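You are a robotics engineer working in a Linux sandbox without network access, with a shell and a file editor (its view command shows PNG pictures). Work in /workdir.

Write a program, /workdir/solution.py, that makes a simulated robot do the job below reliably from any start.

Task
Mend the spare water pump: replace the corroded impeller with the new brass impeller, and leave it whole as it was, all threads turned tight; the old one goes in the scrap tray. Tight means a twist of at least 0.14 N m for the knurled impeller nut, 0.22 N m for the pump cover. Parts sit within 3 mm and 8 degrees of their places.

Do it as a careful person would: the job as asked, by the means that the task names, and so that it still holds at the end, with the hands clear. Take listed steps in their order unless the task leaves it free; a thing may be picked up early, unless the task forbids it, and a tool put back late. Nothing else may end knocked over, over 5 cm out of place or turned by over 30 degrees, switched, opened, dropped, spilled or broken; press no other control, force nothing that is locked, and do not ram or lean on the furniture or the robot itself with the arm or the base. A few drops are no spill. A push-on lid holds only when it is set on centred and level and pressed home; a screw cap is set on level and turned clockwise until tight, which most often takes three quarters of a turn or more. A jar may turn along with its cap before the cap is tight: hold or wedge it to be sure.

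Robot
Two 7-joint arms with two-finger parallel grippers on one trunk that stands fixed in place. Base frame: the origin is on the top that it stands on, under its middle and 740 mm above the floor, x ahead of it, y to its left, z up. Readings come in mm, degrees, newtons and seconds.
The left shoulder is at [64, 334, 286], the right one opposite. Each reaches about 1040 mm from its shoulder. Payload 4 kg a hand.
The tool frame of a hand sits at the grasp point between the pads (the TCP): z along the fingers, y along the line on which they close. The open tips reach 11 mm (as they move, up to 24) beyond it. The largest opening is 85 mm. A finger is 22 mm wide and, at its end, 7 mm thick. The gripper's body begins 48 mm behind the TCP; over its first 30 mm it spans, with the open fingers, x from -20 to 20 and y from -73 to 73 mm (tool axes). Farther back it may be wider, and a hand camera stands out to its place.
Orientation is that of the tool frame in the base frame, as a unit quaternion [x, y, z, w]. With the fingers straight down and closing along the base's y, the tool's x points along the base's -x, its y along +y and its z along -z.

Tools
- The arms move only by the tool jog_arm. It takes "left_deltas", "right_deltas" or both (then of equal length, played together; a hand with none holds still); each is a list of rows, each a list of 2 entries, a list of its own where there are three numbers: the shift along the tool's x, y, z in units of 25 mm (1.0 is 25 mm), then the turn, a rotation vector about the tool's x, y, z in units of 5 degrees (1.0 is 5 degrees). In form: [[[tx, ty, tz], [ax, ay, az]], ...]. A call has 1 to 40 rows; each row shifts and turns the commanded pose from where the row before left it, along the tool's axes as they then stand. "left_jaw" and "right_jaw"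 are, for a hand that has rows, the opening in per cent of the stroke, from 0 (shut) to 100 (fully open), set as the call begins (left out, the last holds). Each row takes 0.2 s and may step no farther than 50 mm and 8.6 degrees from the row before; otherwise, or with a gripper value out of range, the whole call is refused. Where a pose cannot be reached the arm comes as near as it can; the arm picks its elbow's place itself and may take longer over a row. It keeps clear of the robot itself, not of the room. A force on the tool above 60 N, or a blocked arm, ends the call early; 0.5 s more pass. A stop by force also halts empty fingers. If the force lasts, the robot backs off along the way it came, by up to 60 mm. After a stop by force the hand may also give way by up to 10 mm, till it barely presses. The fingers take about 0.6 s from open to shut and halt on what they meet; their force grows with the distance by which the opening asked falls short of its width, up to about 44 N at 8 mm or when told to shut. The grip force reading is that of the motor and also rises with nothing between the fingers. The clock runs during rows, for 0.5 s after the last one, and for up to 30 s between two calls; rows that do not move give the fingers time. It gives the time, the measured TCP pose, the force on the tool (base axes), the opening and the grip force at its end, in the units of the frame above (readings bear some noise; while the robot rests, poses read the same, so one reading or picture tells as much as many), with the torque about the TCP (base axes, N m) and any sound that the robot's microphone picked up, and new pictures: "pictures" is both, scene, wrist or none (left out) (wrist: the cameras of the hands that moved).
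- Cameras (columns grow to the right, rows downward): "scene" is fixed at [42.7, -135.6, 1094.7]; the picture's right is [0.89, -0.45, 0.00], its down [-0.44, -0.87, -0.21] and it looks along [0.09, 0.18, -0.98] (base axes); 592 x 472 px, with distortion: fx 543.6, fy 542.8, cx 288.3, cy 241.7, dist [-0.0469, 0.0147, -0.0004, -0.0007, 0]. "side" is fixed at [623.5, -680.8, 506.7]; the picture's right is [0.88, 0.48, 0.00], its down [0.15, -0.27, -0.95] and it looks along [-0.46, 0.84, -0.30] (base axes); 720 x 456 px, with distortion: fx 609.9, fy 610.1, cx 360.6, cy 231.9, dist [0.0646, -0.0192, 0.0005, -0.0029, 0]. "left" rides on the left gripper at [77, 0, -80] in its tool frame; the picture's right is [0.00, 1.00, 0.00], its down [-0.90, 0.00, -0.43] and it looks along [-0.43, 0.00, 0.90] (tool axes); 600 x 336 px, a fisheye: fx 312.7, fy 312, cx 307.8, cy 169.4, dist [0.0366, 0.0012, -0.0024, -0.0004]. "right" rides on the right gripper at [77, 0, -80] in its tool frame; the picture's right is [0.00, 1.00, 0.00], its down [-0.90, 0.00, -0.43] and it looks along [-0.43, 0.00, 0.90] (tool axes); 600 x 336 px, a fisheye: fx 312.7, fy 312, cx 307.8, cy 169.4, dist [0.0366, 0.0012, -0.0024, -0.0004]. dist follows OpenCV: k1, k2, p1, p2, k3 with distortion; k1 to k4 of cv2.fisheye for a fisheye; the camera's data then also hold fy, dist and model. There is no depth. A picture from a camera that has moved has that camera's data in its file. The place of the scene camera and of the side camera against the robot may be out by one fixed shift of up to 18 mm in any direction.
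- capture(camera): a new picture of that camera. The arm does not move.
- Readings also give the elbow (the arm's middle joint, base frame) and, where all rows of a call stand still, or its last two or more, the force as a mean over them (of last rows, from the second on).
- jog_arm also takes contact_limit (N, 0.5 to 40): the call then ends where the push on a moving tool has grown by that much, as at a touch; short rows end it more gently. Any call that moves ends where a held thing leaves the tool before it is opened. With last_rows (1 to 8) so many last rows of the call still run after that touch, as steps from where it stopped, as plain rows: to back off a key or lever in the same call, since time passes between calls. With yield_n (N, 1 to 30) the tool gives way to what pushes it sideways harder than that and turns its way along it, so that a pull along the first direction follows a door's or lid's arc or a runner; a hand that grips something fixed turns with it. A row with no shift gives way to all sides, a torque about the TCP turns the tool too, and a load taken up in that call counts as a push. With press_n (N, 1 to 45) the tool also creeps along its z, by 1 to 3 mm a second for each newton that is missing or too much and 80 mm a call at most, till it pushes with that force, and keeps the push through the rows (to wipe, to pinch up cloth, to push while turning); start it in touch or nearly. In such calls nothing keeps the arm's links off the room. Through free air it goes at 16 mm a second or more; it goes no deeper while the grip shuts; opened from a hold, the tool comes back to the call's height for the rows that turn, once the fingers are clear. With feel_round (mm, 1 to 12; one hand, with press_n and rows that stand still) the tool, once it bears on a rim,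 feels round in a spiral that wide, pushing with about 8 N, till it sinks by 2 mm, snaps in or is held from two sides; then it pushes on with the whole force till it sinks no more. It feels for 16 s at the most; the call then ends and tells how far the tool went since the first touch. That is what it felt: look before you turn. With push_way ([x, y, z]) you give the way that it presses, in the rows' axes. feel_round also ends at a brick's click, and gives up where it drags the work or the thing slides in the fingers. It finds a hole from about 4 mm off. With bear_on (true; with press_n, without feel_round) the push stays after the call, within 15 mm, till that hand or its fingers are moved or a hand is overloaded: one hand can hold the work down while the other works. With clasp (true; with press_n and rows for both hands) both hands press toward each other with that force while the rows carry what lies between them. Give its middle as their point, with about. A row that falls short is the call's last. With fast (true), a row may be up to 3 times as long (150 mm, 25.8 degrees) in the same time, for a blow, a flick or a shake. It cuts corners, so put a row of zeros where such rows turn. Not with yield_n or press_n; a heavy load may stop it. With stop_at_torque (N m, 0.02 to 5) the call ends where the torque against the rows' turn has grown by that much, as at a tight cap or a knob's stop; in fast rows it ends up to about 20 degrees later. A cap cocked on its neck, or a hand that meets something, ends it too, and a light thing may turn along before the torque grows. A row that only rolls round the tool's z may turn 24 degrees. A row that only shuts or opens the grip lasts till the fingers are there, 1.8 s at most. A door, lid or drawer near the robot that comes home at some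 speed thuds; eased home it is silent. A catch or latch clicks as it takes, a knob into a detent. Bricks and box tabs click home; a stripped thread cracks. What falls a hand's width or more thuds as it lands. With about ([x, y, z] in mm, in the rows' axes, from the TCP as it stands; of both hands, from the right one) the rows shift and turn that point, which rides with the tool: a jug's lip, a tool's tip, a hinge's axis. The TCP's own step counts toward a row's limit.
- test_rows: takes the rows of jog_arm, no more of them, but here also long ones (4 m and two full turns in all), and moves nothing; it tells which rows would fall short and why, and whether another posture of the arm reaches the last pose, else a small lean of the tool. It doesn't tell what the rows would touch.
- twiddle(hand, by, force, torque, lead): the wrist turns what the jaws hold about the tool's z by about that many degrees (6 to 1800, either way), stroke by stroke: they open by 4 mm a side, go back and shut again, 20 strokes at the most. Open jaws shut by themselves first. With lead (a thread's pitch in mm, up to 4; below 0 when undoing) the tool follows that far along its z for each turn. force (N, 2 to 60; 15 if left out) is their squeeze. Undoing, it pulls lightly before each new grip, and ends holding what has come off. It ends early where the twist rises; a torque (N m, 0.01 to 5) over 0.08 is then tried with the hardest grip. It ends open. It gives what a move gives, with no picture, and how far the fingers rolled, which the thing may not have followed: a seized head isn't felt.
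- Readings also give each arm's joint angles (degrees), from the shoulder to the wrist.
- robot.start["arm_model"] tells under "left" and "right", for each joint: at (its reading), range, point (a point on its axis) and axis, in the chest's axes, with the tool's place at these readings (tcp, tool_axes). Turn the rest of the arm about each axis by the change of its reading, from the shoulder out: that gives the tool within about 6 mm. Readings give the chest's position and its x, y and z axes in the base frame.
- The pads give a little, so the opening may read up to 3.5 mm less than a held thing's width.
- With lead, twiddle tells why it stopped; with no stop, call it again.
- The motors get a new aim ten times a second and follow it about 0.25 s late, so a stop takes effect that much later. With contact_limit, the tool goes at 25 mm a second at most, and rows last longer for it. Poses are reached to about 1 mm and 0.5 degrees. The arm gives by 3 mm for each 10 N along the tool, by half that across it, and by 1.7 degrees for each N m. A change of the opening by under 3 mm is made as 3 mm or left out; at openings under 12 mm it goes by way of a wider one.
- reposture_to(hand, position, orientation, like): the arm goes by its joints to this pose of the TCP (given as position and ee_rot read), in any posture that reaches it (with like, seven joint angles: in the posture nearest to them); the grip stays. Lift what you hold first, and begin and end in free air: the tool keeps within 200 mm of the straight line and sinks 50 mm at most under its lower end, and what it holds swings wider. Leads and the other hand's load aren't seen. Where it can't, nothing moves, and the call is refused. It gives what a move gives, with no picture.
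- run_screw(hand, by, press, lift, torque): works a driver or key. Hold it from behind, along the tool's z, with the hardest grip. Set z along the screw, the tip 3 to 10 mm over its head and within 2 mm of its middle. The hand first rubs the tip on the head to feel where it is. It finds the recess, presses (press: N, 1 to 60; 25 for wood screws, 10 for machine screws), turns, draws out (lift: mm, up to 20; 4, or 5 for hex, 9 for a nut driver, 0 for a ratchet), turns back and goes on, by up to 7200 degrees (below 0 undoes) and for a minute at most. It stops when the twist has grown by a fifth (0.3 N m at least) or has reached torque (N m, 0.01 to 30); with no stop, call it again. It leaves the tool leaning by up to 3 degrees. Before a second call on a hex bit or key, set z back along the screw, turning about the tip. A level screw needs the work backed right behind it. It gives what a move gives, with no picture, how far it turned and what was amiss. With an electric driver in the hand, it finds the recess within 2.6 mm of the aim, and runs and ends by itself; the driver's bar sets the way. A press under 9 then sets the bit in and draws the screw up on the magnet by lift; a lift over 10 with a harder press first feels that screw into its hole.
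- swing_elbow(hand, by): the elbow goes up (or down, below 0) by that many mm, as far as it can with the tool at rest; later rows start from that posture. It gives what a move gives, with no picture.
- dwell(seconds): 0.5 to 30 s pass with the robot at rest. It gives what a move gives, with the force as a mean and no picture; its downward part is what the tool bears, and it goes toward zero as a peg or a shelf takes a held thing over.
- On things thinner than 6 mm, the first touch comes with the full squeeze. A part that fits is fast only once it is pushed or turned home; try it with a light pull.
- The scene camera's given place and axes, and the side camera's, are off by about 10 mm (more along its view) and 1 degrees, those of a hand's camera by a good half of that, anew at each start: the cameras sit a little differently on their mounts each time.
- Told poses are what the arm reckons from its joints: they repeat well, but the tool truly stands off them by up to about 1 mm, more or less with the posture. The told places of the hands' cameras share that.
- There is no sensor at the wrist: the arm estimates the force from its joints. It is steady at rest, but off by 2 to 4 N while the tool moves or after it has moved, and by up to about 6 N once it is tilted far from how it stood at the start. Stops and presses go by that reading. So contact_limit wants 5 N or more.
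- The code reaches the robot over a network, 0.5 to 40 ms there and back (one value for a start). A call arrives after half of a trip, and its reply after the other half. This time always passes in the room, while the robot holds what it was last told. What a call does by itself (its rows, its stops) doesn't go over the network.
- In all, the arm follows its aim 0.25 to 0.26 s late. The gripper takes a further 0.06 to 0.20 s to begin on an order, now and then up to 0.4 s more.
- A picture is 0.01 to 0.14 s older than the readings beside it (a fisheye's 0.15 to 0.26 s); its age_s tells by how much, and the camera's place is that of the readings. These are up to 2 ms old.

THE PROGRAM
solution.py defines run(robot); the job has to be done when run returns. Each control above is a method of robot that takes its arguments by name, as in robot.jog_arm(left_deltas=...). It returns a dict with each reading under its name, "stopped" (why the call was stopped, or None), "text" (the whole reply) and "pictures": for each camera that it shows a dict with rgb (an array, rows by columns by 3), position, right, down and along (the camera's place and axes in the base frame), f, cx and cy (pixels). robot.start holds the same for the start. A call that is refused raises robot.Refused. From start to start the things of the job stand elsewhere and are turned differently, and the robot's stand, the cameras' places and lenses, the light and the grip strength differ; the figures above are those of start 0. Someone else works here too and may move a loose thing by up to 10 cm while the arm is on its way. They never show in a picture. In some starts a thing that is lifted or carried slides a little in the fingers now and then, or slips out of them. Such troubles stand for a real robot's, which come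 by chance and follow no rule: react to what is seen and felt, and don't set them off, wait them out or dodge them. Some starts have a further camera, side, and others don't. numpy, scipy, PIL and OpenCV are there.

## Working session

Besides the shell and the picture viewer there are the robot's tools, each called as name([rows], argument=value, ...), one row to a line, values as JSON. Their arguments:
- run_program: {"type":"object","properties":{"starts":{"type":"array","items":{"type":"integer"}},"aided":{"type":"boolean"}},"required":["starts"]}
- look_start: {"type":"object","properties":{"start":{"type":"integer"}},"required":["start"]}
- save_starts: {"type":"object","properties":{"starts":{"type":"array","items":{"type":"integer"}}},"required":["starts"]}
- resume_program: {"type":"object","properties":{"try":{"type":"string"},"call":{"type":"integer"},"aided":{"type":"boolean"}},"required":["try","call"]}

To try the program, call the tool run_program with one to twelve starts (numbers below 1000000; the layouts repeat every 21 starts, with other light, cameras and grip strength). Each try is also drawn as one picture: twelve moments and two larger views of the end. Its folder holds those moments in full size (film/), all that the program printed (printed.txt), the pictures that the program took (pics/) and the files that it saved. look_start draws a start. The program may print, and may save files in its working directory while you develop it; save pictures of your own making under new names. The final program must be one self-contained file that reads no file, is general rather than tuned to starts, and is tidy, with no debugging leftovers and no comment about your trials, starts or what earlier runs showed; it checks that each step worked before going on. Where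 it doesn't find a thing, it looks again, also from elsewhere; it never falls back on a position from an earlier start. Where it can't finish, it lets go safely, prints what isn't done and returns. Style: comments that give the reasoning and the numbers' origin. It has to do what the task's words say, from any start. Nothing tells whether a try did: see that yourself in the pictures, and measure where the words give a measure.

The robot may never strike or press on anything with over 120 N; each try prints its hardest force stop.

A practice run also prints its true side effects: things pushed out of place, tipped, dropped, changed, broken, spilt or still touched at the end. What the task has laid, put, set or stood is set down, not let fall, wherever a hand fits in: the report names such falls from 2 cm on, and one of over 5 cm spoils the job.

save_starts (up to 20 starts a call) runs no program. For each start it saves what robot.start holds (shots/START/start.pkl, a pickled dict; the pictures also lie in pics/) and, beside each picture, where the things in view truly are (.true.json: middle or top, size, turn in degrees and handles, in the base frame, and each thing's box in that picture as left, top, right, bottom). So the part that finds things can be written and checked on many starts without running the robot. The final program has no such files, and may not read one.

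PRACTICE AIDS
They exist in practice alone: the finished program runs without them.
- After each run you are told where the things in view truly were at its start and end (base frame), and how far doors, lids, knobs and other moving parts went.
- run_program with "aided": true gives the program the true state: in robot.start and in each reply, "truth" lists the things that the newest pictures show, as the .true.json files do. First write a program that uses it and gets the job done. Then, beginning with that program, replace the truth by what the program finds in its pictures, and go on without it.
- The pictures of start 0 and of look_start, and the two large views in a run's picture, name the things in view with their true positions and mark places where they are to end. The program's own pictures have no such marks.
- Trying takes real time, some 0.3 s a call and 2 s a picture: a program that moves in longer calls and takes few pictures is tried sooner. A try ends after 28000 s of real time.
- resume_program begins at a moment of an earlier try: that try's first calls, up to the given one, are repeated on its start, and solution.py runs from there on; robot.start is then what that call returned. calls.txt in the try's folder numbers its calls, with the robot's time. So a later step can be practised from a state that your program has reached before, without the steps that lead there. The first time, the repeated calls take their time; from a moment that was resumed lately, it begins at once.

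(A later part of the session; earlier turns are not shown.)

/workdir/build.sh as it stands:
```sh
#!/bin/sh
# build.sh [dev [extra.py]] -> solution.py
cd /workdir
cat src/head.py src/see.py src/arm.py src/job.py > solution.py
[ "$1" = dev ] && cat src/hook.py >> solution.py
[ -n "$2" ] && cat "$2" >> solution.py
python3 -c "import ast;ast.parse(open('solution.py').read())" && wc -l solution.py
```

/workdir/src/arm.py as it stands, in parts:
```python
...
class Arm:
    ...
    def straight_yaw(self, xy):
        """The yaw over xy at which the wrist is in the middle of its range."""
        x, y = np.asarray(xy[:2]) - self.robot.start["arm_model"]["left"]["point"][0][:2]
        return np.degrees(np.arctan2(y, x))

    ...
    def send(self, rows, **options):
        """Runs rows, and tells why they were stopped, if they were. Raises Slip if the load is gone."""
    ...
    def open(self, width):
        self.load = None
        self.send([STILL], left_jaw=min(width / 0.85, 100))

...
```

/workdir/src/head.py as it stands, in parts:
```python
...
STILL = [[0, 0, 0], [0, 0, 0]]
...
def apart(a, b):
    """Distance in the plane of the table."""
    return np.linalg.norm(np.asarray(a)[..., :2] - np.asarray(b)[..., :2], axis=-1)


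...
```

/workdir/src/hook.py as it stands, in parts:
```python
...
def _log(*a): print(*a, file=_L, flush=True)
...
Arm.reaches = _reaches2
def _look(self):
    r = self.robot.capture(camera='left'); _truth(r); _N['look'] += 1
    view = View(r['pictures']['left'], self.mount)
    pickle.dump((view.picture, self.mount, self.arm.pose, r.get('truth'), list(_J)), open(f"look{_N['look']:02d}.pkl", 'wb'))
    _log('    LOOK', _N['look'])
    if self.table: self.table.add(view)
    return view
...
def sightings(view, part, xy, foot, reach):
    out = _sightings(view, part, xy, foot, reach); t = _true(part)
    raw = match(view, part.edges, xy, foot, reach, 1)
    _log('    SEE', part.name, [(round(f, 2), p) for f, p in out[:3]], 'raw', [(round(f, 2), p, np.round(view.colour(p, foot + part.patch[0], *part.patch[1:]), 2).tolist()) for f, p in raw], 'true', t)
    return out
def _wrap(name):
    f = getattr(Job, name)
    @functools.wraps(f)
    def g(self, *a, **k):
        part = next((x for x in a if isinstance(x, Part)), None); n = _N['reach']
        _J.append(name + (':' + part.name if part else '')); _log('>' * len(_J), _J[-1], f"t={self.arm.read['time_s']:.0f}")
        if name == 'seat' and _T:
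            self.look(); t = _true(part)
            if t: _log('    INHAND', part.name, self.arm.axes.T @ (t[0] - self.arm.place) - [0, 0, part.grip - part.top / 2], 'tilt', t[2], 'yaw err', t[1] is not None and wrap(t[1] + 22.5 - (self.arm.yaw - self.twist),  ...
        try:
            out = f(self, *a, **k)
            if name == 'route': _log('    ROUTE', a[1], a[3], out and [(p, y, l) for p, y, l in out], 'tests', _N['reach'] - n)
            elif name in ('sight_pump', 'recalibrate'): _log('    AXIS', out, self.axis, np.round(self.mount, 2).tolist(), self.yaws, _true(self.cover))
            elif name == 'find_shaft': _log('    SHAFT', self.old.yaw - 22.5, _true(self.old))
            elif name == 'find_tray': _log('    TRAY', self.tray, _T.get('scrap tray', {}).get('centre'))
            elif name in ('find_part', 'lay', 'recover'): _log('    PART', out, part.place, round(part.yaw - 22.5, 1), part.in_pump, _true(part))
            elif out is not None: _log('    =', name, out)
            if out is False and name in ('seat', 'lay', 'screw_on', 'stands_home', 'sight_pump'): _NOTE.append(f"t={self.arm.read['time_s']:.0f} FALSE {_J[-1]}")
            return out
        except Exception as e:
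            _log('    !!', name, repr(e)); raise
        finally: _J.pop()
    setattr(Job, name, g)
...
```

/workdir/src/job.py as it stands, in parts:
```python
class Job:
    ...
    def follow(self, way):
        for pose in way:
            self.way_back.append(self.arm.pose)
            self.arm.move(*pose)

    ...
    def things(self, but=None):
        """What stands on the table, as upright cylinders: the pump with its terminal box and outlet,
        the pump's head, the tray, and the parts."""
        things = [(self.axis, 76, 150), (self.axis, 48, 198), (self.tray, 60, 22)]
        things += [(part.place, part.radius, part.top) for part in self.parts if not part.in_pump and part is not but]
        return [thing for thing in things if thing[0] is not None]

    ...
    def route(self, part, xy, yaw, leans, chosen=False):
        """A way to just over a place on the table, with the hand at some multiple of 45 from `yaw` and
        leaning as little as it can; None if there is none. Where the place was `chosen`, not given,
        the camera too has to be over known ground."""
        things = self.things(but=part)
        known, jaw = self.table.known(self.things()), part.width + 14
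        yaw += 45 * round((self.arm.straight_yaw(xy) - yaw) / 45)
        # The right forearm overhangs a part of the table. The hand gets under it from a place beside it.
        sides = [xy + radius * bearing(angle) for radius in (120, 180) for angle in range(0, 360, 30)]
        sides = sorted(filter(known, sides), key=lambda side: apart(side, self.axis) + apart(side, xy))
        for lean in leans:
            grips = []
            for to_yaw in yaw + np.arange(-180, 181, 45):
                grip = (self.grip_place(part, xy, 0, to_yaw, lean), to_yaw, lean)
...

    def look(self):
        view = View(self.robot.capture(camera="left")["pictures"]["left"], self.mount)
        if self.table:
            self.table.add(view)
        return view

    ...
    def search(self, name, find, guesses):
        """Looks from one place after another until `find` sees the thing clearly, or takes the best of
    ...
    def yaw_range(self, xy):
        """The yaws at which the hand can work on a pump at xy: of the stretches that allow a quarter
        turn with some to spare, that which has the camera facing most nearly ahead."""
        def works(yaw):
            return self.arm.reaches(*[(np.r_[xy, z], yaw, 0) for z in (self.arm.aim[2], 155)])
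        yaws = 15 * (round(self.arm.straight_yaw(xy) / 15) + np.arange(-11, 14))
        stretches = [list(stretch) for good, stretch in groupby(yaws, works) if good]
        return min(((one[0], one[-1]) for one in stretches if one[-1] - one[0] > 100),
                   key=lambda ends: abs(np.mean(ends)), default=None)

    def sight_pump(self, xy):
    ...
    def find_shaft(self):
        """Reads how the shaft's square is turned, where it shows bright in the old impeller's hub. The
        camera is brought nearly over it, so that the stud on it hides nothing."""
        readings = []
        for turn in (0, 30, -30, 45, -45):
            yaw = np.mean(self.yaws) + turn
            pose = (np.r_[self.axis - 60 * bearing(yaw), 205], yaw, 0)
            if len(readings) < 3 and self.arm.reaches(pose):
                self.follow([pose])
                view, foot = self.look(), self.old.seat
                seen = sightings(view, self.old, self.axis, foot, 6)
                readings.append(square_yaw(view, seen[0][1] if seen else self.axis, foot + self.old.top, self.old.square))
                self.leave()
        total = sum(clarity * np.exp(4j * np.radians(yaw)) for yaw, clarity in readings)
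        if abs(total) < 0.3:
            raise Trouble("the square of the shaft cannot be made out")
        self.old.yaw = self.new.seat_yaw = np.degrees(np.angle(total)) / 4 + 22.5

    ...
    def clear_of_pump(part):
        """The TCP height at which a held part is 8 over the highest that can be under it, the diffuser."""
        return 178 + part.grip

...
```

View /workdir/runs/028_start0/film.png

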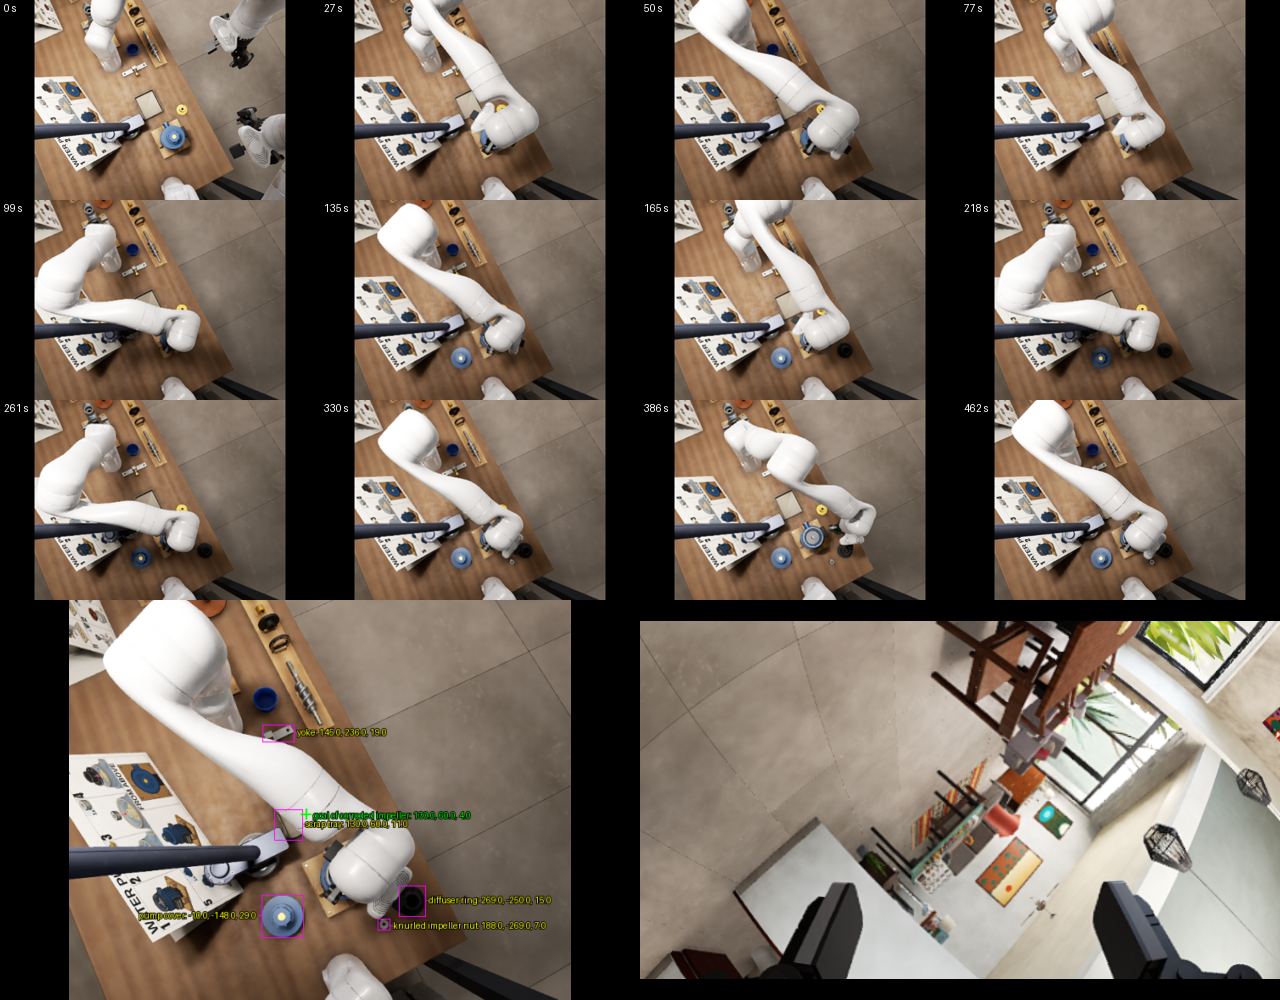

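```bash
cd /workdir && cat > lg.py <<'E'
import sys,re
# lg.py RUNDIR t0 t1 [nomoves]  -> compact log excerpt
d,t0,t1=sys.argv[1],float(sys.argv[2]),float(sys.argv[3]); t=0
for l in open(f'/workdir/runs/{d}/log.txt'):
    m=re.search(r't=([0-9.]+)',l)
    if m: t=float(m.group(1))
    if t0<=t<=t1 and not (len(sys.argv)>4 and l.startswith('    t=')):
        l=re.sub(r'np\.(float|int)\d+|array','',l); l=re.sub(r'(\d\.\d\d)\d+',r'\1',l); l=re.sub(r' +',' ',l)
        l=l.replace("stopped in row","STOP").replace("(left hand): the force on the tool changed by as much as was asked; the commanded pose now lies on the row's line, as far along as t","contact").replace("'contact_limit'","cl").replace("'left_jaw'","jaw").replace(' lean=0','').replace(' {}','')
        print(l.rstrip()[:230])
E
python3 lg.py 028_start0 64 103 | cut -c1-140; python3 lg.py 028_start0 250 282 | cut -c1-140
```

```text
 t=64.5 n=3 p=[ 150. -127.9 241.8] d=[0.7 0.7 1.8] yaw=-60 F=[0.7, 1.6, 1.9] Tz=0.18 w=85.1 g=0.1
 PART None [261. -31.] -24.8 False (([262., -32., 12.]), 66.0, 0, [0.0, 24.0])
> put_aside:pump cover t=64
>> take_out:pump cover t=64
 t=66.2 n=1 {jaw: 80.82} p=[ 149.5 -128.7 241.7] d=[ 0.2 -0.1 1.7] yaw=-60 F=[0.0, 0.3, 0.4] Tz=0.21 w=69.1 g=0.1
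 t=71.3 n=23 p=[ 149.8 -128.8 241.7] d=[ 0.5 -0.2 1.7] yaw=-240 F=[-0.2, 1.0, -0.3] Tz=0.29 w=69.1 g=0.0
 t=72.0 n=1 p=[ 149.7 -128.4 235.1] d=[0.4 0.2 1.1] yaw=-240 F=[0.8, 2.3, 1.0] Tz=0.13 w=69.1 g=0.1
 t=72.7 n=1 {jaw: 80.82} p=[ 149.8 -128.6 235.6] d=[ 0.5 -0. 1.6] yaw=-240 F=[0.8, 2.3, 1.1] Tz=0.13 w=69.1 g=0.1
 t=75.6 n=12 {cl: 7} p=[ 149.8 -128.6 189.1] d=[ 0.5 -0. 0.1] yaw=-240 F=[-0.1, 1.6, 1.0] Tz=0.08 w=69.1 g=0.0
 t=77.5 n=1 {jaw: 0} p=[ 149.3 -128.8 190. ] d=[-0. -0.2 1. ] yaw=-240 F=[-0.5, 1.9, 0.2] Tz=0.09 w=56.0 g=44.1
>>> unscrew:pump cover t=78
 t=83.8 n=16 p=[ 149.2 -128.6 192.2] d=[-0.1 -0. 3.2] yaw=120 F=[-1.0, 2.5, 2.1] Tz=0.14 w=56.0 g=43.9
 t=85.1 n=1 {jaw: 80.82} p=[ 149.2 -128.6 192.1] d=[-0.1 -0. 3.1] yaw=120 F=[-0.8, 2.9, -1.0] Tz=0.11 w=69.1 g=0.1
 t=90.9 n=16 p=[ 149.7 -128.2 190.7] d=[0.4 0.4 1.7] yaw=-240 F=[0.2, 1.5, -1.0] Tz=-0.12 w=69.1 g=0.1
 t=91.6 n=1 p=[ 149.9 -128.5 192.3] d=[0.7 0.1 1.1] yaw=-240 F=[0.7, 0.4, -1.1] Tz=-0.03 w=69.1 g=0.0
 t=93.2 n=1 {jaw: 0} p=[ 149.4 -128.7 192.3] d=[ 0.2 -0.1 1.1] yaw=-240 F=[0.0, -0.7, 0.0] Tz=-0.08 w=56.0 g=43.3
 t=98.9 n=16 p=[ 149.3 -129.3 194.2] d=[ 0.1 -0.7 3. ] yaw=120 F=[-0.1, 1.6, 1.7] Tz=0.09 w=56.0 g=43.3
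 t=100.2 n=4 {cl: 7} p=[ 149. -128.6 199.4] d=[-0.2 0. 0.2] yaw=120 F=[-1.2, 0.8, -4.2] Tz=-0.09 w=56.0 g=44.0
 t=102.2 n=7 {cl: 7} p=[ 149.3 -128.7 228.3] d=[ 0.1 -0.1 1.3] yaw=120 F=[-0.4, 0.7, -4.0] Tz=-0.02 w=56.0 g=43.6
 t=102.9 n=1 p=[ 149.2 -128.5 241. ] d=[0. 0.2 1. ] yaw=120 F=[-0.7, 0.7, -3.7] Tz=0.01 w=56.0 g=43.4
>> lay_aside:pump cover t=103
>>> route:pump cover t=103
 ROUTE [ -10.7 -148.6] [0] [(([ -10.7, -148.6, 240. ]), (-150.0), 0), (([ -10.7, -148.6, 108. ]), (-150.0), 0)] tests 1
>>> lay:pump cover t=103
 t=253.9 n=16 p=[ 150. -128.6 183.5] d=[0.8 0. 0. ] yaw=-240 F=[0.1, 1.7, 0.7] Tz=-0.01 w=34.6 g=0.0
 t=254.6 n=1 p=[ 149.6 -128.8 184.4] d=[ 0.4 -0.1 -0.1] yaw=-240 F=[1.2, 0.5, 0.2] Tz=0.02 w=34.6 g=0.1
 t=255.5 n=1 {jaw: 0} p=[ 149.6 -128.8 184.4] d=[ 0.4 -0.1 -0.1] yaw=-240 F=[1.4, 0.4, 0.1] Tz=0.0 w=20.5 g=43.8
 t=261.2 n=16 p=[ 149.1 -129.2 184.7] d=[-0.1 -0.5 0.2] yaw=120 F=[-0.4, 1.2, -0.5] Tz=0.11 w=20.5 g=44.1
 t=262.5 n=4 {cl: 7} p=[ 149.1 -128.9 192.4] d=[-0.1 -0.2 -0.1] yaw=120 F=[0.6, -0.3, -1.5] Tz=0.03 w=20.5 g=43.8
 t=263.6 n=3 {cl: 7} p=[ 148.7 -129. 204.8] d=[-0.5 -0.3 0.3] yaw=120 F=[-0.5, 1.6, -2.0] Tz=0.17 w=20.5 g=44.2
 t=264.4 n=1 p=[ 149.3 -128.5 240.2] d=[0.1 0.2 0.2] yaw=120 F=[1.3, 2.6, -1.2] Tz=0.09 w=20.5 g=43.9
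>> lay_aside:impeller nut t=264
>>> route:impeller nut t=264
 ROUTE [ 269.3 -158.6] [0] None tests 0
>>> route:impeller nut t=264
 ROUTE [ 279.3 -118.6] [0] None tests 0
>>> route:impeller nut t=264
 ROUTE [ 129.3 -258.6] [0] None tests 9
>>> route:impeller nut t=264
 ROUTE [ 189.3 -268.6] [0] [(([ 189.3, -268.6, 240. ]), (-15.0), 0), (([ 189.3, -268.6, 64. ]), (-15.0), 0)] tests 1
>>> lay:impeller nut t=264
 t=268.6 n=17 p=[ 189. -269.2 240.2] d=[-0.3 -0.6 0.2] yaw=-15 F=[-0.5, 2.7, -0.5] Tz=0.07 w=20.5 g=44.1
 t=270.3 n=5 p=[ 188.9 -269.7 64.1] d=[-0.4 -1.1 0.1] yaw=-15 F=[0.1, 0.7, -1.1] Tz=-0.03 w=20.5 g=44.1
 t=274.0 n=16 {cl: 7} p=[ 189.1 -269.1 26.4] d=[-0.2 -0.5 7.9] yaw=-15 F=[-1.4, 2.0, 1.8] Tz=0.08 w=20.5 g=43.5 STOP 16 contact
 t=275.2 n=3 {cl: 7} p=[ 189.2 -269.2 26.4] d=[-0.1 -0.6 7.9] yaw=-15 F=[-1.0, 0.0, 1.2] Tz=0.05 w=20.5 g=44.4 STOP 3 contacth
 t=276.1 n=1 {jaw: 40.58} p=[ 189.2 -269.1 26.2] d=[-0.1 -0.5 -0.2] yaw=-15 F=[-0.9, -0.1, 1.0] Tz=0.03 w=34.6 g=0.0
 t=276.9 n=1 p=[ 188.4 -268.4 64. ] d=[-0.9 0.2 0. ] yaw=-15 F=[-0.3, 0.8, -0.1] Tz=-0.03 w=34.6 g=0.1
 LOOK 14
 SEE impeller nut [(0.94, ([ 190.4, -265.8])), (0.36, ([ 196.4, -270. ]))] raw [(0.94, ([ 190.4, -265.8]), [0.13, 0.05, 4.86])] true (([ 188
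 t=278.4 n=5 p=[ 189. -269.4 240.8] d=[-0.3 -0.8 0.8] yaw=-15 F=[0.6, 1.1, -0.2] Tz=0.12 w=34.6 g=0.1
> find_shaft t=282
```

```bash
cd /workdir && python3 - <<'E'
s=open('src/job.py').read()
def rep(a,b):
    global s
    assert s.count(a)==1,(s.count(a),a); s=s.replace(a,b)
rep('''        things = self.things(but=part)
        known, jaw''','''        things = [thing for thing in self.things(but=part) if thing[0] is not self.tray or apart(xy, self.tray) > 45]
        known, jaw''')
rep('''    def look(self):
''','''    def look(self):
        self.arm.send([STILL])  # a picture is up to 0.26 s old, and the arm settles 0.25 s late
''')
rep('''        yaws = 15 * (round(self.arm.straight_yaw(xy) / 15) + np.arange(-11, 14))
        stretches = [list(stretch) for good, stretch in groupby(yaws, works) if good]
        return min(((one[0], one[-1]) for one in stretches if one[-1] - one[0] > 100),
                   key=lambda ends: abs(np.mean(ends)), default=None)
''','''        straight = 15 * round(self.arm.straight_yaw(xy) / 15)
        stretches = [list(stretch) for good, stretch in groupby(range(straight - 195, straight + 196, 15), works) if good]
        # Farther round than 120 from straight, the elbow has to swing out to help the wrist.
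        stretches = [sorted(one, key=lambda yaw: abs(yaw - straight))[:17] for one in stretches if np.ptp(one) > 100]
        return min(((min(one), max(one)) for one in stretches), key=lambda ends: abs(np.mean(ends)), default=None)
''')
rep('''                view, foot = self.look(), self.old.seat
                seen = sightings(view, self.old, self.axis, foot, 6)
                readings.append(square_yaw(view, seen[0][1] if seen else self.axis, foot + self.old.top, self.old.square))
''','''                readings.append(square_yaw(self.look(), self.axis, self.old.seat + self.old.top, self.old.square))
''')
open('src/job.py','w').write(s)
s=open('src/hook.py').read()
rep('''def _look(self):
''','''def _look(self):
    self.arm.send([STILL])
''')
rep('''def _wrap(name):''','''_square = square_yaw
def square_yaw(*a):
    out = _square(*a); _log('    SQUARE %.1f %.2f' % out); return out
def _wrap(name):''')
open('src/hook.py','w').write(s)
E
./build.sh dev; python3 lg.py 028_start0 0 30 | cut -c1-120 | head -20;  python3 lg.py 028_start3 0 345 x | grep -E "ROUTE|AXIS|SHAFT|TRAY|PART|^> " | cut -c1-200
```

```text
1055 solution.py
 t=9.4 n=12 p=[249.8 -50.1 400.7] d=[-0.2 -0.1 0.7] yaw=-90.0 F=[0.5, 2.2, -1.7] Tz=0.07 w=85.1 g=0.1
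> find_pump t=15
 SEE pump cover [(0.77, ([ 127.2, -116.6])), (0.36, ([-87.4, 3.2]))] raw [(0.77, ([ 127.2, -116.6]), [-0.5, 0.01, 5.0])]
 t=16.3 n=1 p=[249.9 -50.1 400.8] d=[-0.1 -0.1 0.8] yaw=-90 F=[0.5, 2.2, -1.7] Tz=0.09 w=85.1 g=0.1
 t=18.3 n=4 p=[ 127.5 -115.8 400.5] d=[0.3 0.8 0.5] yaw=-90 F=[0.1, 3.1, -0.6] Tz=0.26 w=85.1 g=0.0
 LOOK 1
 SEE pump cover [(0.67, ([ 147.4, -125.7])), (0.41, ([-37.3, -37.7]))] raw [(0.67, ([ 147.4, -125.7]), [-0.31, 0.03, 5.1
>> sight_pump t=18
 t=21.5 n=4 p=[ 147.2 -125.9 400.7] d=[-0.2 -0.2 0.7] yaw=-60 F=[0.0, 1.2, -1.0] Tz=-0.28 w=85.1 g=0.0
 LOOK 2
 t=26.6 n=23 p=[ 146.8 -125.1 331.3] d=[-0.6 0.6 1.3] yaw=-240 F=[-0.2, 1.9, 1.5] Tz=0.07 w=85.1 g=0.0
 LOOK 3
 t=27.6 n=2 p=[ 147.3 -125.2 251.2] d=[-0.1 0.5 1.2] yaw=-240 F=[-0.8, 1.2, 0.3] Tz=0.18 w=85.1 g=0.1
 LOOK 4
> find_pump t=14
 AXIS True [ 20.3 -199.5] [-1.79, 0.98, 5.49, -0.36, 0.55, 0.25] ((-30), (90)) (([ 20., -200., 169.]), 0.0, 0, [140.0, 198.0])
> find_tray t=38
 TRAY [ 210. -179.4] [210.0, -180.0, 11.0]
> find_part:brass impeller t=47
 PART None [ 167.6 -278.6] 5.5 False (([ 168., -278., 12.]), 5.0, 0, [0.0, 24.0])
> put_aside:pump cover t=55
 ROUTE [-139.7 -159.5] [0] [(([-139.7, -159.5, 240. ]), (30.0), 0), (([-139.7, -159.5, 108. ]), (30.0), 0)] tests 1
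 PART True [-140. -159.2] -82.5 False (([-140., -159., 29.]), -45.0, 0, [0.0, 58.0])
> recalibrate t=138
 AXIS None [ 20.2 -201. ] [-1.34, 2.61, 7.28, -0.13, 0.72, 0.08] ((-30), (90)) (([-140., -159., 29.]), -45.0, 0, [0.0, 58.0])
> put_aside:diffuser ring t=138
 ROUTE [-119.7 -309.5] [0] [(([-119.7, -309.5, 240. ]), (0.0), 0), (([-119.7, -309.5, 80. ]), (0.0), 0)] tests 2
 PART True [-119.3 -310.1] -67.5 False (([-119., -309., 15.]), -45.0, 0, [0.0, 30.0])
> put_aside:impeller nut t=164
 ROUTE [ 70.3 -79.5] [0] [(([ 70.3, -79.5, 240. ]), (75.0), 0), (([ 70.3, -79.5, 64. ]), (75.0), 0)] tests 1
 PART True [ 70.5 -78.8] -37.5 False (([ 70., -79., 7.]), 98.0, 0, [0.0, 14.0])
> find_shaft t=338
```

```bash
cd /workdir && cat > ed.py <<'E'
class Ed:
    def __init__(s,f): s.f='/workdir/src/'+f+'.py'; s.t=open(s.f).read()
    def rep(s,a,b):
        assert s.t.count(a)==1,(s.t.count(a),a); s.t=s.t.replace(a,b); open(s.f,'w').write(s.t); return s
    def between(s,a,b,new):
        i=s.t.index(a); j=s.t.index(b,i); s.t=s.t[:i]+new+s.t[j:]; open(s.f,'w').write(s.t); return s
E
python3 - <<'E'
from ed import Ed
Ed('arm').rep('''    def rows(self, way''','''    def settle(self):
        """Lets the arm come to rest in free air. Friction leaves it within 0.6 of the commanded place;
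        what is beyond that has crept into the reckoning here, and is taken out."""
        self.send([STILL])
        off = self.place - self.aim
        self.aim = self.aim + off - np.clip(off, -0.6, 0.6)

    def rows(self, way''')
j=Ed('job').rep('self.arm.send([STILL])  # a picture','self.arm.settle()  # a picture')
j.rep('''        foot = part.seat + part.loose''','''        arm.settle()
        foot = part.seat + part.loose''')
j.rep('''        self.follow([(np.r_[self.axis, self.clear_of_pump(part)]''','''        arm.settle()
        self.follow([(np.r_[self.axis, self.clear_of_pump(part)]''')
Ed('hook').rep('    self.arm.send([STILL])\n','    self.arm.settle()\n')
E
./build.sh dev
```

```text
1064 solution.py
```

run_program(starts=[0,3,8,9,13,18], aided=true)

```text
start 0: the program ran to its end; ended at 456 s after 379 calls; force stops 0; side effects: none; picture: runs/029_start0/film.png
truly, at the start (base frame, mm): new brass impeller middle [262.0, -32.0, 12.0], turned 66.0 degrees; pump cover middle [150.0, -130.0, 169.0], turned 90.0 degrees; scrap tray top [130.0, 60.0, 4.0], turned 0.0 degrees
truly, at the end (base frame, mm): new brass impeller middle [262.0, -32.0, 12.0], turned 66.0 degrees; diffuser ring middle [179.0, -289.0, 15.0], turned -135.0 degrees; knurled impeller nut middle [269.0, -198.0, 7.0], turned -120.0 degrees; pump cover middle [-10.0, -179.0, 29.0], turned -46.0 degrees; corroded impeller middle [131.0, 60.0, 16.0], turned 137.0 degrees; scrap tray top [130.0, 60.0, 4.0], turned 0.0 degrees; scrap tray middle [130.0, 60.0, 11.0], turned 90.0 degrees; yoke middle [145.0, 236.0, 19.0], turned 90.0 degrees
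the corroded impeller slipped from the fingers: looking for it
Stopped: the hand cannot get at the brass impeller. Not done: fit the brass impeller; screw the nut tight; put the diffuser ring back; screw the cover tight.
t=456 | {'reach': 86, 'look': 32}

start 3: the program ran to its end; ended at 820 s after 756 calls; force stops 0; side effects: none; picture: runs/029_start3/film.png
truly, at the start (base frame, mm): new brass impeller middle [168.0, -278.0, 12.0], turned 5.0 degrees; pump cover middle [20.0, -200.0, 169.0], turned 0.0 degrees; scrap tray top [210.0, -180.0, 4.0], turned -90.0 degrees; leaflet middle [370.0, 91.0, 133.0], turned 9.0 degrees; yoke middle [386.0, -195.0, 19.0], turned 0.0 degrees; feed auger middle [465.0, -324.0, 24.0], turned 0.0 degrees; small enamel cup middle [490.0, -230.0, 17.0], turned 0.0 degrees; scrap tray middle [210.0, -180.0, 11.0], turned 0.0 degrees; grinding ring middle [608.0, -327.0, 37.0], turned 0.0 degrees; grinding plate middle [668.0, -327.0, 37.0], turned 0.0 degrees
truly, at the end (base frame, mm): new brass impeller middle [20.0, -200.0, 140.0], turned 1.0 degrees; pump cover middle [20.0, -200.0, 169.0], turned 0.0 degrees; corroded impeller middle [209.0, -180.0, 16.0], turned 1.0 degrees; scrap tray top [210.0, -180.0, 4.0], turned -90.0 degrees; scrap tray middle [210.0, -180.0, 11.0], turned 0.0 degrees; yoke middle [386.0, -195.0, 19.0], turned 0.0 degrees
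The impeller nut is tight: 0.38 N m.
The pump cover is tight: 1.14 N m.
The pump is mended.
t=820 | {'reach': 104, 'look': 28}

start 8: the program ran to its end; ended at 434 s after 369 calls; force stops 0; side effects: none; picture: runs/029_start8/film.png
truly, at the start (base frame, mm): new brass impeller middle [249.0, -111.0, 12.0], turned 66.0 degrees; pump cover middle [150.0, -130.0, 169.0], turned 90.0 degrees; scrap tray top [130.0, 60.0, 4.0], turned 0.0 degrees; fridge right door middle [263.0, -811.0, 537.0], turned to 0.0 degrees (shut 0.0, open 110.0)
truly, at the end (base frame, mm): new brass impeller middle [249.0, -111.0, 12.0], turned 66.0 degrees; diffuser ring middle [271.0, -9.0, 15.0], turned 90.0 degrees; knurled impeller nut middle [271.0, -208.0, 7.0], turned -120.0 degrees; pump cover middle [0.0, -199.0, 29.0], turned -47.0 degrees; corroded impeller middle [136.0, 61.0, 16.0], turned 135.0 degrees; scrap tray top [130.0, 60.0, 4.0], turned 0.0 degrees; scrap tray middle [130.0, 60.0, 11.0], turned 90.0 degrees; leaflet middle [-173.0, 37.0, 133.0], turned 86.0 degrees; yoke middle [145.0, 236.0, 19.0], turned 90.0 degrees
truly, parts that move: fridge right door turns from 0 (shut) to 110 (open) degrees: 0 at the start, 0 to 0 on the way, 0 at the end
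Stopped: the hand cannot get at the brass impeller. Not done: fit the brass impeller; screw the nut tight; put the diffuser ring back; screw the cover tight.
t=434 | {'reach': 94, 'look': 30}

start 9: the program ran to its end; ended at 560 s after 926 calls; force stops 0; side effects: none; picture: runs/029_start9/film.png
truly, at the start (base frame, mm): new brass impeller middle [165.0, -346.0, 12.0], turned 19.0 degrees; pump cover middle [20.0, -200.0, 169.0], turned 0.0 degrees; scrap tray top [210.0, -180.0, 4.0], turned -90.0 degrees; leaflet middle [314.0, 72.0, 133.0], turned -9.0 degrees; feed auger middle [465.0, -324.0, 24.0], turned 0.0 degrees; yoke middle [386.0, -195.0, 19.0], turned 0.0 degrees
truly, at the end (base frame, mm): new brass impeller middle [165.0, -346.0, 12.0], turned 19.0 degrees; diffuser ring middle [-141.0, -270.0, 15.0], turned -90.0 degrees; knurled impeller nut middle [69.0, -80.0, 7.0], turned 53.0 degrees; pump cover middle [-141.0, -150.0, 29.0], turned -45.0 degrees; corroded impeller middle [212.0, -182.0, 16.0], turned -90.0 degrees; scrap tray top [210.0, -180.0, 4.0], turned -90.0 degrees; scrap tray middle [210.0, -180.0, 11.0], turned 0.0 degrees; leaflet middle [314.0, 72.0, 133.0], turned -9.0 degrees; yoke middle [386.0, -195.0, 19.0], turned 0.0 degrees
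the corroded impeller slipped from the fingers: looking for it
Stopped: the hand cannot get at the brass impeller. Not done: fit the brass impeller; screw the nut tight; put the diffuser ring back; screw the cover tight.
t=560 | {'reach': 489, 'look': 36}

start 13: the program ran to its end; ended at 647 s after 505 calls; force stops 0; side effects: none; picture: runs/029_start13/film.png
truly, at the start (base frame, mm): new brass impeller middle [232.0, 53.0, 12.0], turned 76.0 degrees; pump cover middle [150.0, -130.0, 169.0], turned 90.0 degrees; scrap tray top [130.0, 60.0, 4.0], turned 0.0 degrees
truly, at the end (base frame, mm): new brass impeller middle [150.0, -130.0, 140.0], turned -1.0 degrees; pump cover middle [150.0, -130.0, 169.0], turned 0.0 degrees; corroded impeller middle [135.0, 59.0, 16.0], turned 135.0 degrees; scrap tray top [130.0, 60.0, 4.0], turned 0.0 degrees; scrap tray middle [130.0, 60.0, 11.0], turned 90.0 degrees; leaflet middle [-235.0, 22.0, 133.0], turned 97.0 degrees; yoke middle [145.0, 236.0, 19.0], turned 90.0 degrees
The impeller nut is tight: 0.42 N m.
The pump cover is tight: 0.71 N m.
The pump is mended.
t=647 | {'reach': 78, 'look': 28}

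start 18: the program ran to its end; ended at 535 s after 865 calls; force stops 0; side effects: none; picture: runs/029_start18/film.png
truly, at the start (base frame, mm): new brass impeller middle [157.0, -326.0, 12.0], turned -17.0 degrees; pump cover middle [20.0, -200.0, 169.0], turned 0.0 degrees; scrap tray top [210.0, -180.0, 4.0], turned -90.0 degrees; leaflet middle [332.0, 48.0, 133.0], turned -16.0 degrees
truly, at the end (base frame, mm): new brass impeller middle [157.0, -326.0, 12.0], turned -17.0 degrees; diffuser ring middle [-99.0, -330.0, 15.0], turned 135.0 degrees; knurled impeller nut middle [70.0, -80.0, 7.0], turned 53.0 degrees; pump cover middle [-140.0, -150.0, 29.0], turned -45.0 degrees; corroded impeller middle [209.0, -178.0, 16.0], turned 45.0 degrees; scrap tray top [210.0, -180.0, 4.0], turned -90.0 degrees; scrap tray middle [210.0, -180.0, 11.0], turned 0.0 degrees; leaflet middle [332.0, 48.0, 133.0], turned -16.0 degrees; yoke middle [386.0, -195.0, 19.0], turned 0.0 degrees
Stopped: the hand cannot get at the brass impeller. Not done: fit the brass impeller; screw the nut tight; put the diffuser ring back; screw the cover tight.
t=535 | {'reach': 471, 'look': 30}
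```

```bash
cd /workdir; for n in 0 8 9 18; do echo == $n; awk '/> refit:brass/{f=1} f' runs/029_start$n/log.txt | grep -v "^    t=" | sed -E 's/np\.(float|int)[0-9]+|array//g; s/ +/ /g' | cut -c1-220 | head -12; done; python3 lg.py 029_start0 0 999 | grep -B7 -A16 "!! take_out\|!! lay " | cut -c1-200 | head -50
```

```text
== 0
> refit:brass impeller t=373
>> pick:brass impeller t=373
>>> route:brass impeller t=373
 ROUTE [260.9 -31.1] (0, 20) [(([260.9, -31.1, 240. ]), (43.6318244934082), 0), (([260.9, -31.1, 74. ]), (43.6318244934082), 0)] tests 1
 LOOK 23
 SEE brass impeller [] raw [(0.68, ([261.9, -29.9]), [1.48, 0.38, 4.25])] true (([262., -32., 12.]), 66.0, 0, [0.0, 24.0])
>>> find_part:brass impeller t=385
 LOOK 24
 SEE brass impeller [(0.92, ([127.5, 62.1])), (0.92, ([262.5, -31.1])), (0.56, ([ 99.3, -143. ]))] raw [(0.92, ([127.5, 62.1]), [0.03, 0.25, 4.51])] true (([262., -32., 12.]), 66.0, 0, [0.0, 24.0])
 SQUARE -36.9 0.34
 PART None [127.5 62.1] -36.9 False (([262., -32., 12.]), 66.0, 0, [0.0, 24.0])
>>> route:brass impeller t=393
== 8
> refit:brass impeller t=346
>> pick:brass impeller t=346
>>> route:brass impeller t=346
 ROUTE [ 249.1 -110. ] (0, 20) [(([ 253.3, -106. , 240. ]), (44.40908432006836), 20), (([ 253.3, -106. , 74. ]), (44.40908432006836), 20)] tests 1
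 LOOK 21
 SEE brass impeller [] raw [(0.61, ([ 249.5, -110.1]), [1.52, 0.37, 3.98])] true (([ 249., -111., 12.]), 66.0, 0, [0.0, 24.0])
>>> find_part:brass impeller t=359
 LOOK 22
 SEE brass impeller [(0.9, ([ 248.7, -112.2])), (0.46, ([ 104.6, -111. ]))] raw [(0.9, ([ 248.7, -112.2]), [0.47, 0.19, 5.37])] true (([ 249., -111., 12.]), 66.0, 0, [0.0, 24.0])
 SQUARE -23.3 0.57
 PART None [ 248.7 -112.2] -23.3 False (([ 249., -111., 12.]), 66.0, 0, [0.0, 24.0])
>>> route:brass impeller t=364
== 9
> refit:brass impeller t=463
>> pick:brass impeller t=463
>>> route:brass impeller t=463
 ROUTE [ 163.6 -344.8] (0, 20) [(([ 163.6, -224.8, 240. ]), (41.30079650878906), 20), (([ 163.6, -224.8, 125. ]), (41.30079650878906), 20), (([ 167.9, -340.9, 125. ]), (41.30079650878906), 20), (([ 167.9, -340.9, 74. ]),
 LOOK 27
 SEE brass impeller [] raw [(0.65, ([ 164.4, -345.5]), [1.47, 0.35, 4.07])] true (([ 165., -346., 12.]), 19.0, 0, [0.0, 24.0])
>>> find_part:brass impeller t=476
 LOOK 28
 SEE brass impeller [(0.85, ([ 164.6, -345.6])), (0.44, ([ -78. , -179.9])), (0.42, ([ 47. , -181.9]))] raw [(0.85, ([ 164.6, -345.6]), [0.99, 0.32, 5.02])] true (([ 165., -346., 12.]), 19.0, 0, [0.0, 24.0])
 SQUARE 21.3 0.55
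 PART None [ 164.6 -345.6] 21.3 False (([ 165., -346., 12.]), 19.0, 0, [0.0, 24.0])
>>> route:brass impeller t=482
== 18
> refit:brass impeller t=424
>> pick:brass impeller t=424
>>> route:brass impeller t=424
 ROUTE [ 157.9 -324.8] (0, 20) [(([ 157.9, -204.8, 240. ]), (8.938278198242188), 20), (([ 157.9, -204.8, 125. ]), (8.938278198242188), 20), (([ 163.6, -323.8, 125. ]), (8.938278198242188), 20), (([ 163.6, -323.8, 74. ]),
 LOOK 21
 SEE brass impeller [] raw [(0.7, ([ 157. , -325.5]), [1.28, 0.34, 4.36])] true (([ 157., -326., 12.]), -17.0, 0, [0.0, 24.0])
>>> find_part:brass impeller t=439
 LOOK 22
 SEE brass impeller [(0.86, ([ 158.1, -325.2])), (0.4, ([ 49.3, -180.2]))] raw [(0.86, ([ 158.1, -325.2]), [0.64, 0.26, 5.35])] true (([ 157., -326., 12.]), -17.0, 0, [0.0, 24.0])
 SQUARE -15.8 0.57
 PART None [ 158.1 -325.2] -15.8 False (([ 157., -326., 12.]), -17.0, 0, [0.0, 24.0])
>>> route:brass impeller t=446
 t=321.8 n=13 p=[ 150.2 -129.8 240.8] d=[ 0.1 -0.2 0.8] yaw=-66 F=[0.9, 2.4, 0.4] Tz=0.11 w=37.1 g=0.1
 t=322.5 n=1 p=[ 150.2 -129.8 240.5] d=[ 0.1 -0.2 0.5] yaw=-66 F=[0.9, 2.3, 0.4] Tz=0.1 w=37.1 g=0.0
 t=323.4 n=2 p=[ 150.7 -129.8 187.6] d=[ 0.6 -0.2 -0.4] yaw=-66 F=[0.4, 0.1, -0.2] Tz=-0.18 w=37.1 g=0.1
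 t=324.2 n=1 {jaw: 42.70} p=[ 150.5 -129.8 188.1] d=[ 0.4 -0.2 0.1] yaw=-66 F=[0.5, -0.3, -0.2] Tz=-0.18 w=37.1 g=0.2
 t=326.1 n=7 {cl: 7} p=[ 150.8 -130.1 163.3] d=[ 0.7 -0.5 -0.2] yaw=-66 F=[1.2, 1.6, 0.5] Tz=-0.09 w=37.1 g=0.2
 t=327.2 n=1 {jaw: 0} p=[ 150.5 -130.1 163.4] d=[ 0.4 -0.5 -0.1] yaw=-66 F=[0.2, 1.6, 0.5] Tz=-0.12 w=22.4 g=44.0
 t=329.0 n=13 {cl: 7} p=[ 150.1 -130.2 177.9] d=[ 0. -0.6 -35.6] yaw=-66 F=[-0.2, 1.9, -0.9] Tz=-0.08 w=5.8 g=43.8 STOP 5 (left hand): the held thing left the tool; the commanded pose is now the measu
 !! take_out Slip('the corroded impeller slipped from the fingers')
 !! scrap Slip('the corroded impeller slipped from the fingers')
> recover:corroded impeller t=329
 t=330.1 n=1 {jaw: 42.70} p=[ 150.2 -130.3 178. ] d=[ 0.1 -0.1 0.1] yaw=-66 F=[0.6, 2.1, -1.1] Tz=-0.03 w=35.8 g=0.0
 t=330.9 n=1 p=[ 150.4 -130. 218.1] d=[0.3 0.2 0.2] yaw=-66 F=[0.1, 1.1, -0.2] Tz=0.02 w=35.8 g=0.0
 t=331.6 n=1 p=[ 149.7 -129.1 240. ] d=[-0.4 0.5 0. ] yaw=-66 F=[-1.3, -0.2, -0.4] Tz=-0.1 w=35.8 g=0.1
 t=332.3 n=1 p=[ 149.8 -129.1 239.8] d=[-0.3 0.5 -0.2] yaw=-66 F=[-1.4, -0.2, -0.4] Tz=-0.08 w=35.8 g=0.1
 t=333.0 n=1 p=[ 149.7 -129.1 239.7] d=[-0.4 0.5 -0.3] yaw=-66 F=[-1.3, -0.2, -0.4] Tz=-0.09 w=35.8 g=0.0
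 LOOK 19
 SEE corroded impeller [(0.59, ([ 150.4, -130.9])), (0.41, ([ 147.8, -122.2])), (0.39, ([ 145.4, -126.5]))] raw [(0.59, ([ 150.4, -130.9]), [0.02, 0.24, 4.0])] true (([ 150., -130., 140.]), 91.0, 0, [
 PART None [ 150.2 -130.3] 1.0 True (([ 150., -130., 140.]), 91.0, 0, [128.0, 152.0])
> scrap:corroded impeller t=333
>> find_tray t=333
 t=334.4 n=3 p=[ 149.9 -129.5 330.7] d=[-0.2 0.1 0.7] yaw=-66 F=[-1.2, 2.0, -0.6] Tz=-0.03 w=35.8 g=0.0
 t=336.1 n=5 p=[130.3 62.5 329.3] d=[-0.7 0.4 -0.7] yaw=-66 F=[0.2, 0.8, -0.1] Tz=-0.01 w=35.8 g=0.1
 t=336.8 n=1 p=[130.5 62.1 329.5] d=[-0.5 -0. -0.5] yaw=-66 F=[0.2, 0.7, 0.0] Tz=-0.02 w=35.8 g=0.0
 LOOK 20
```

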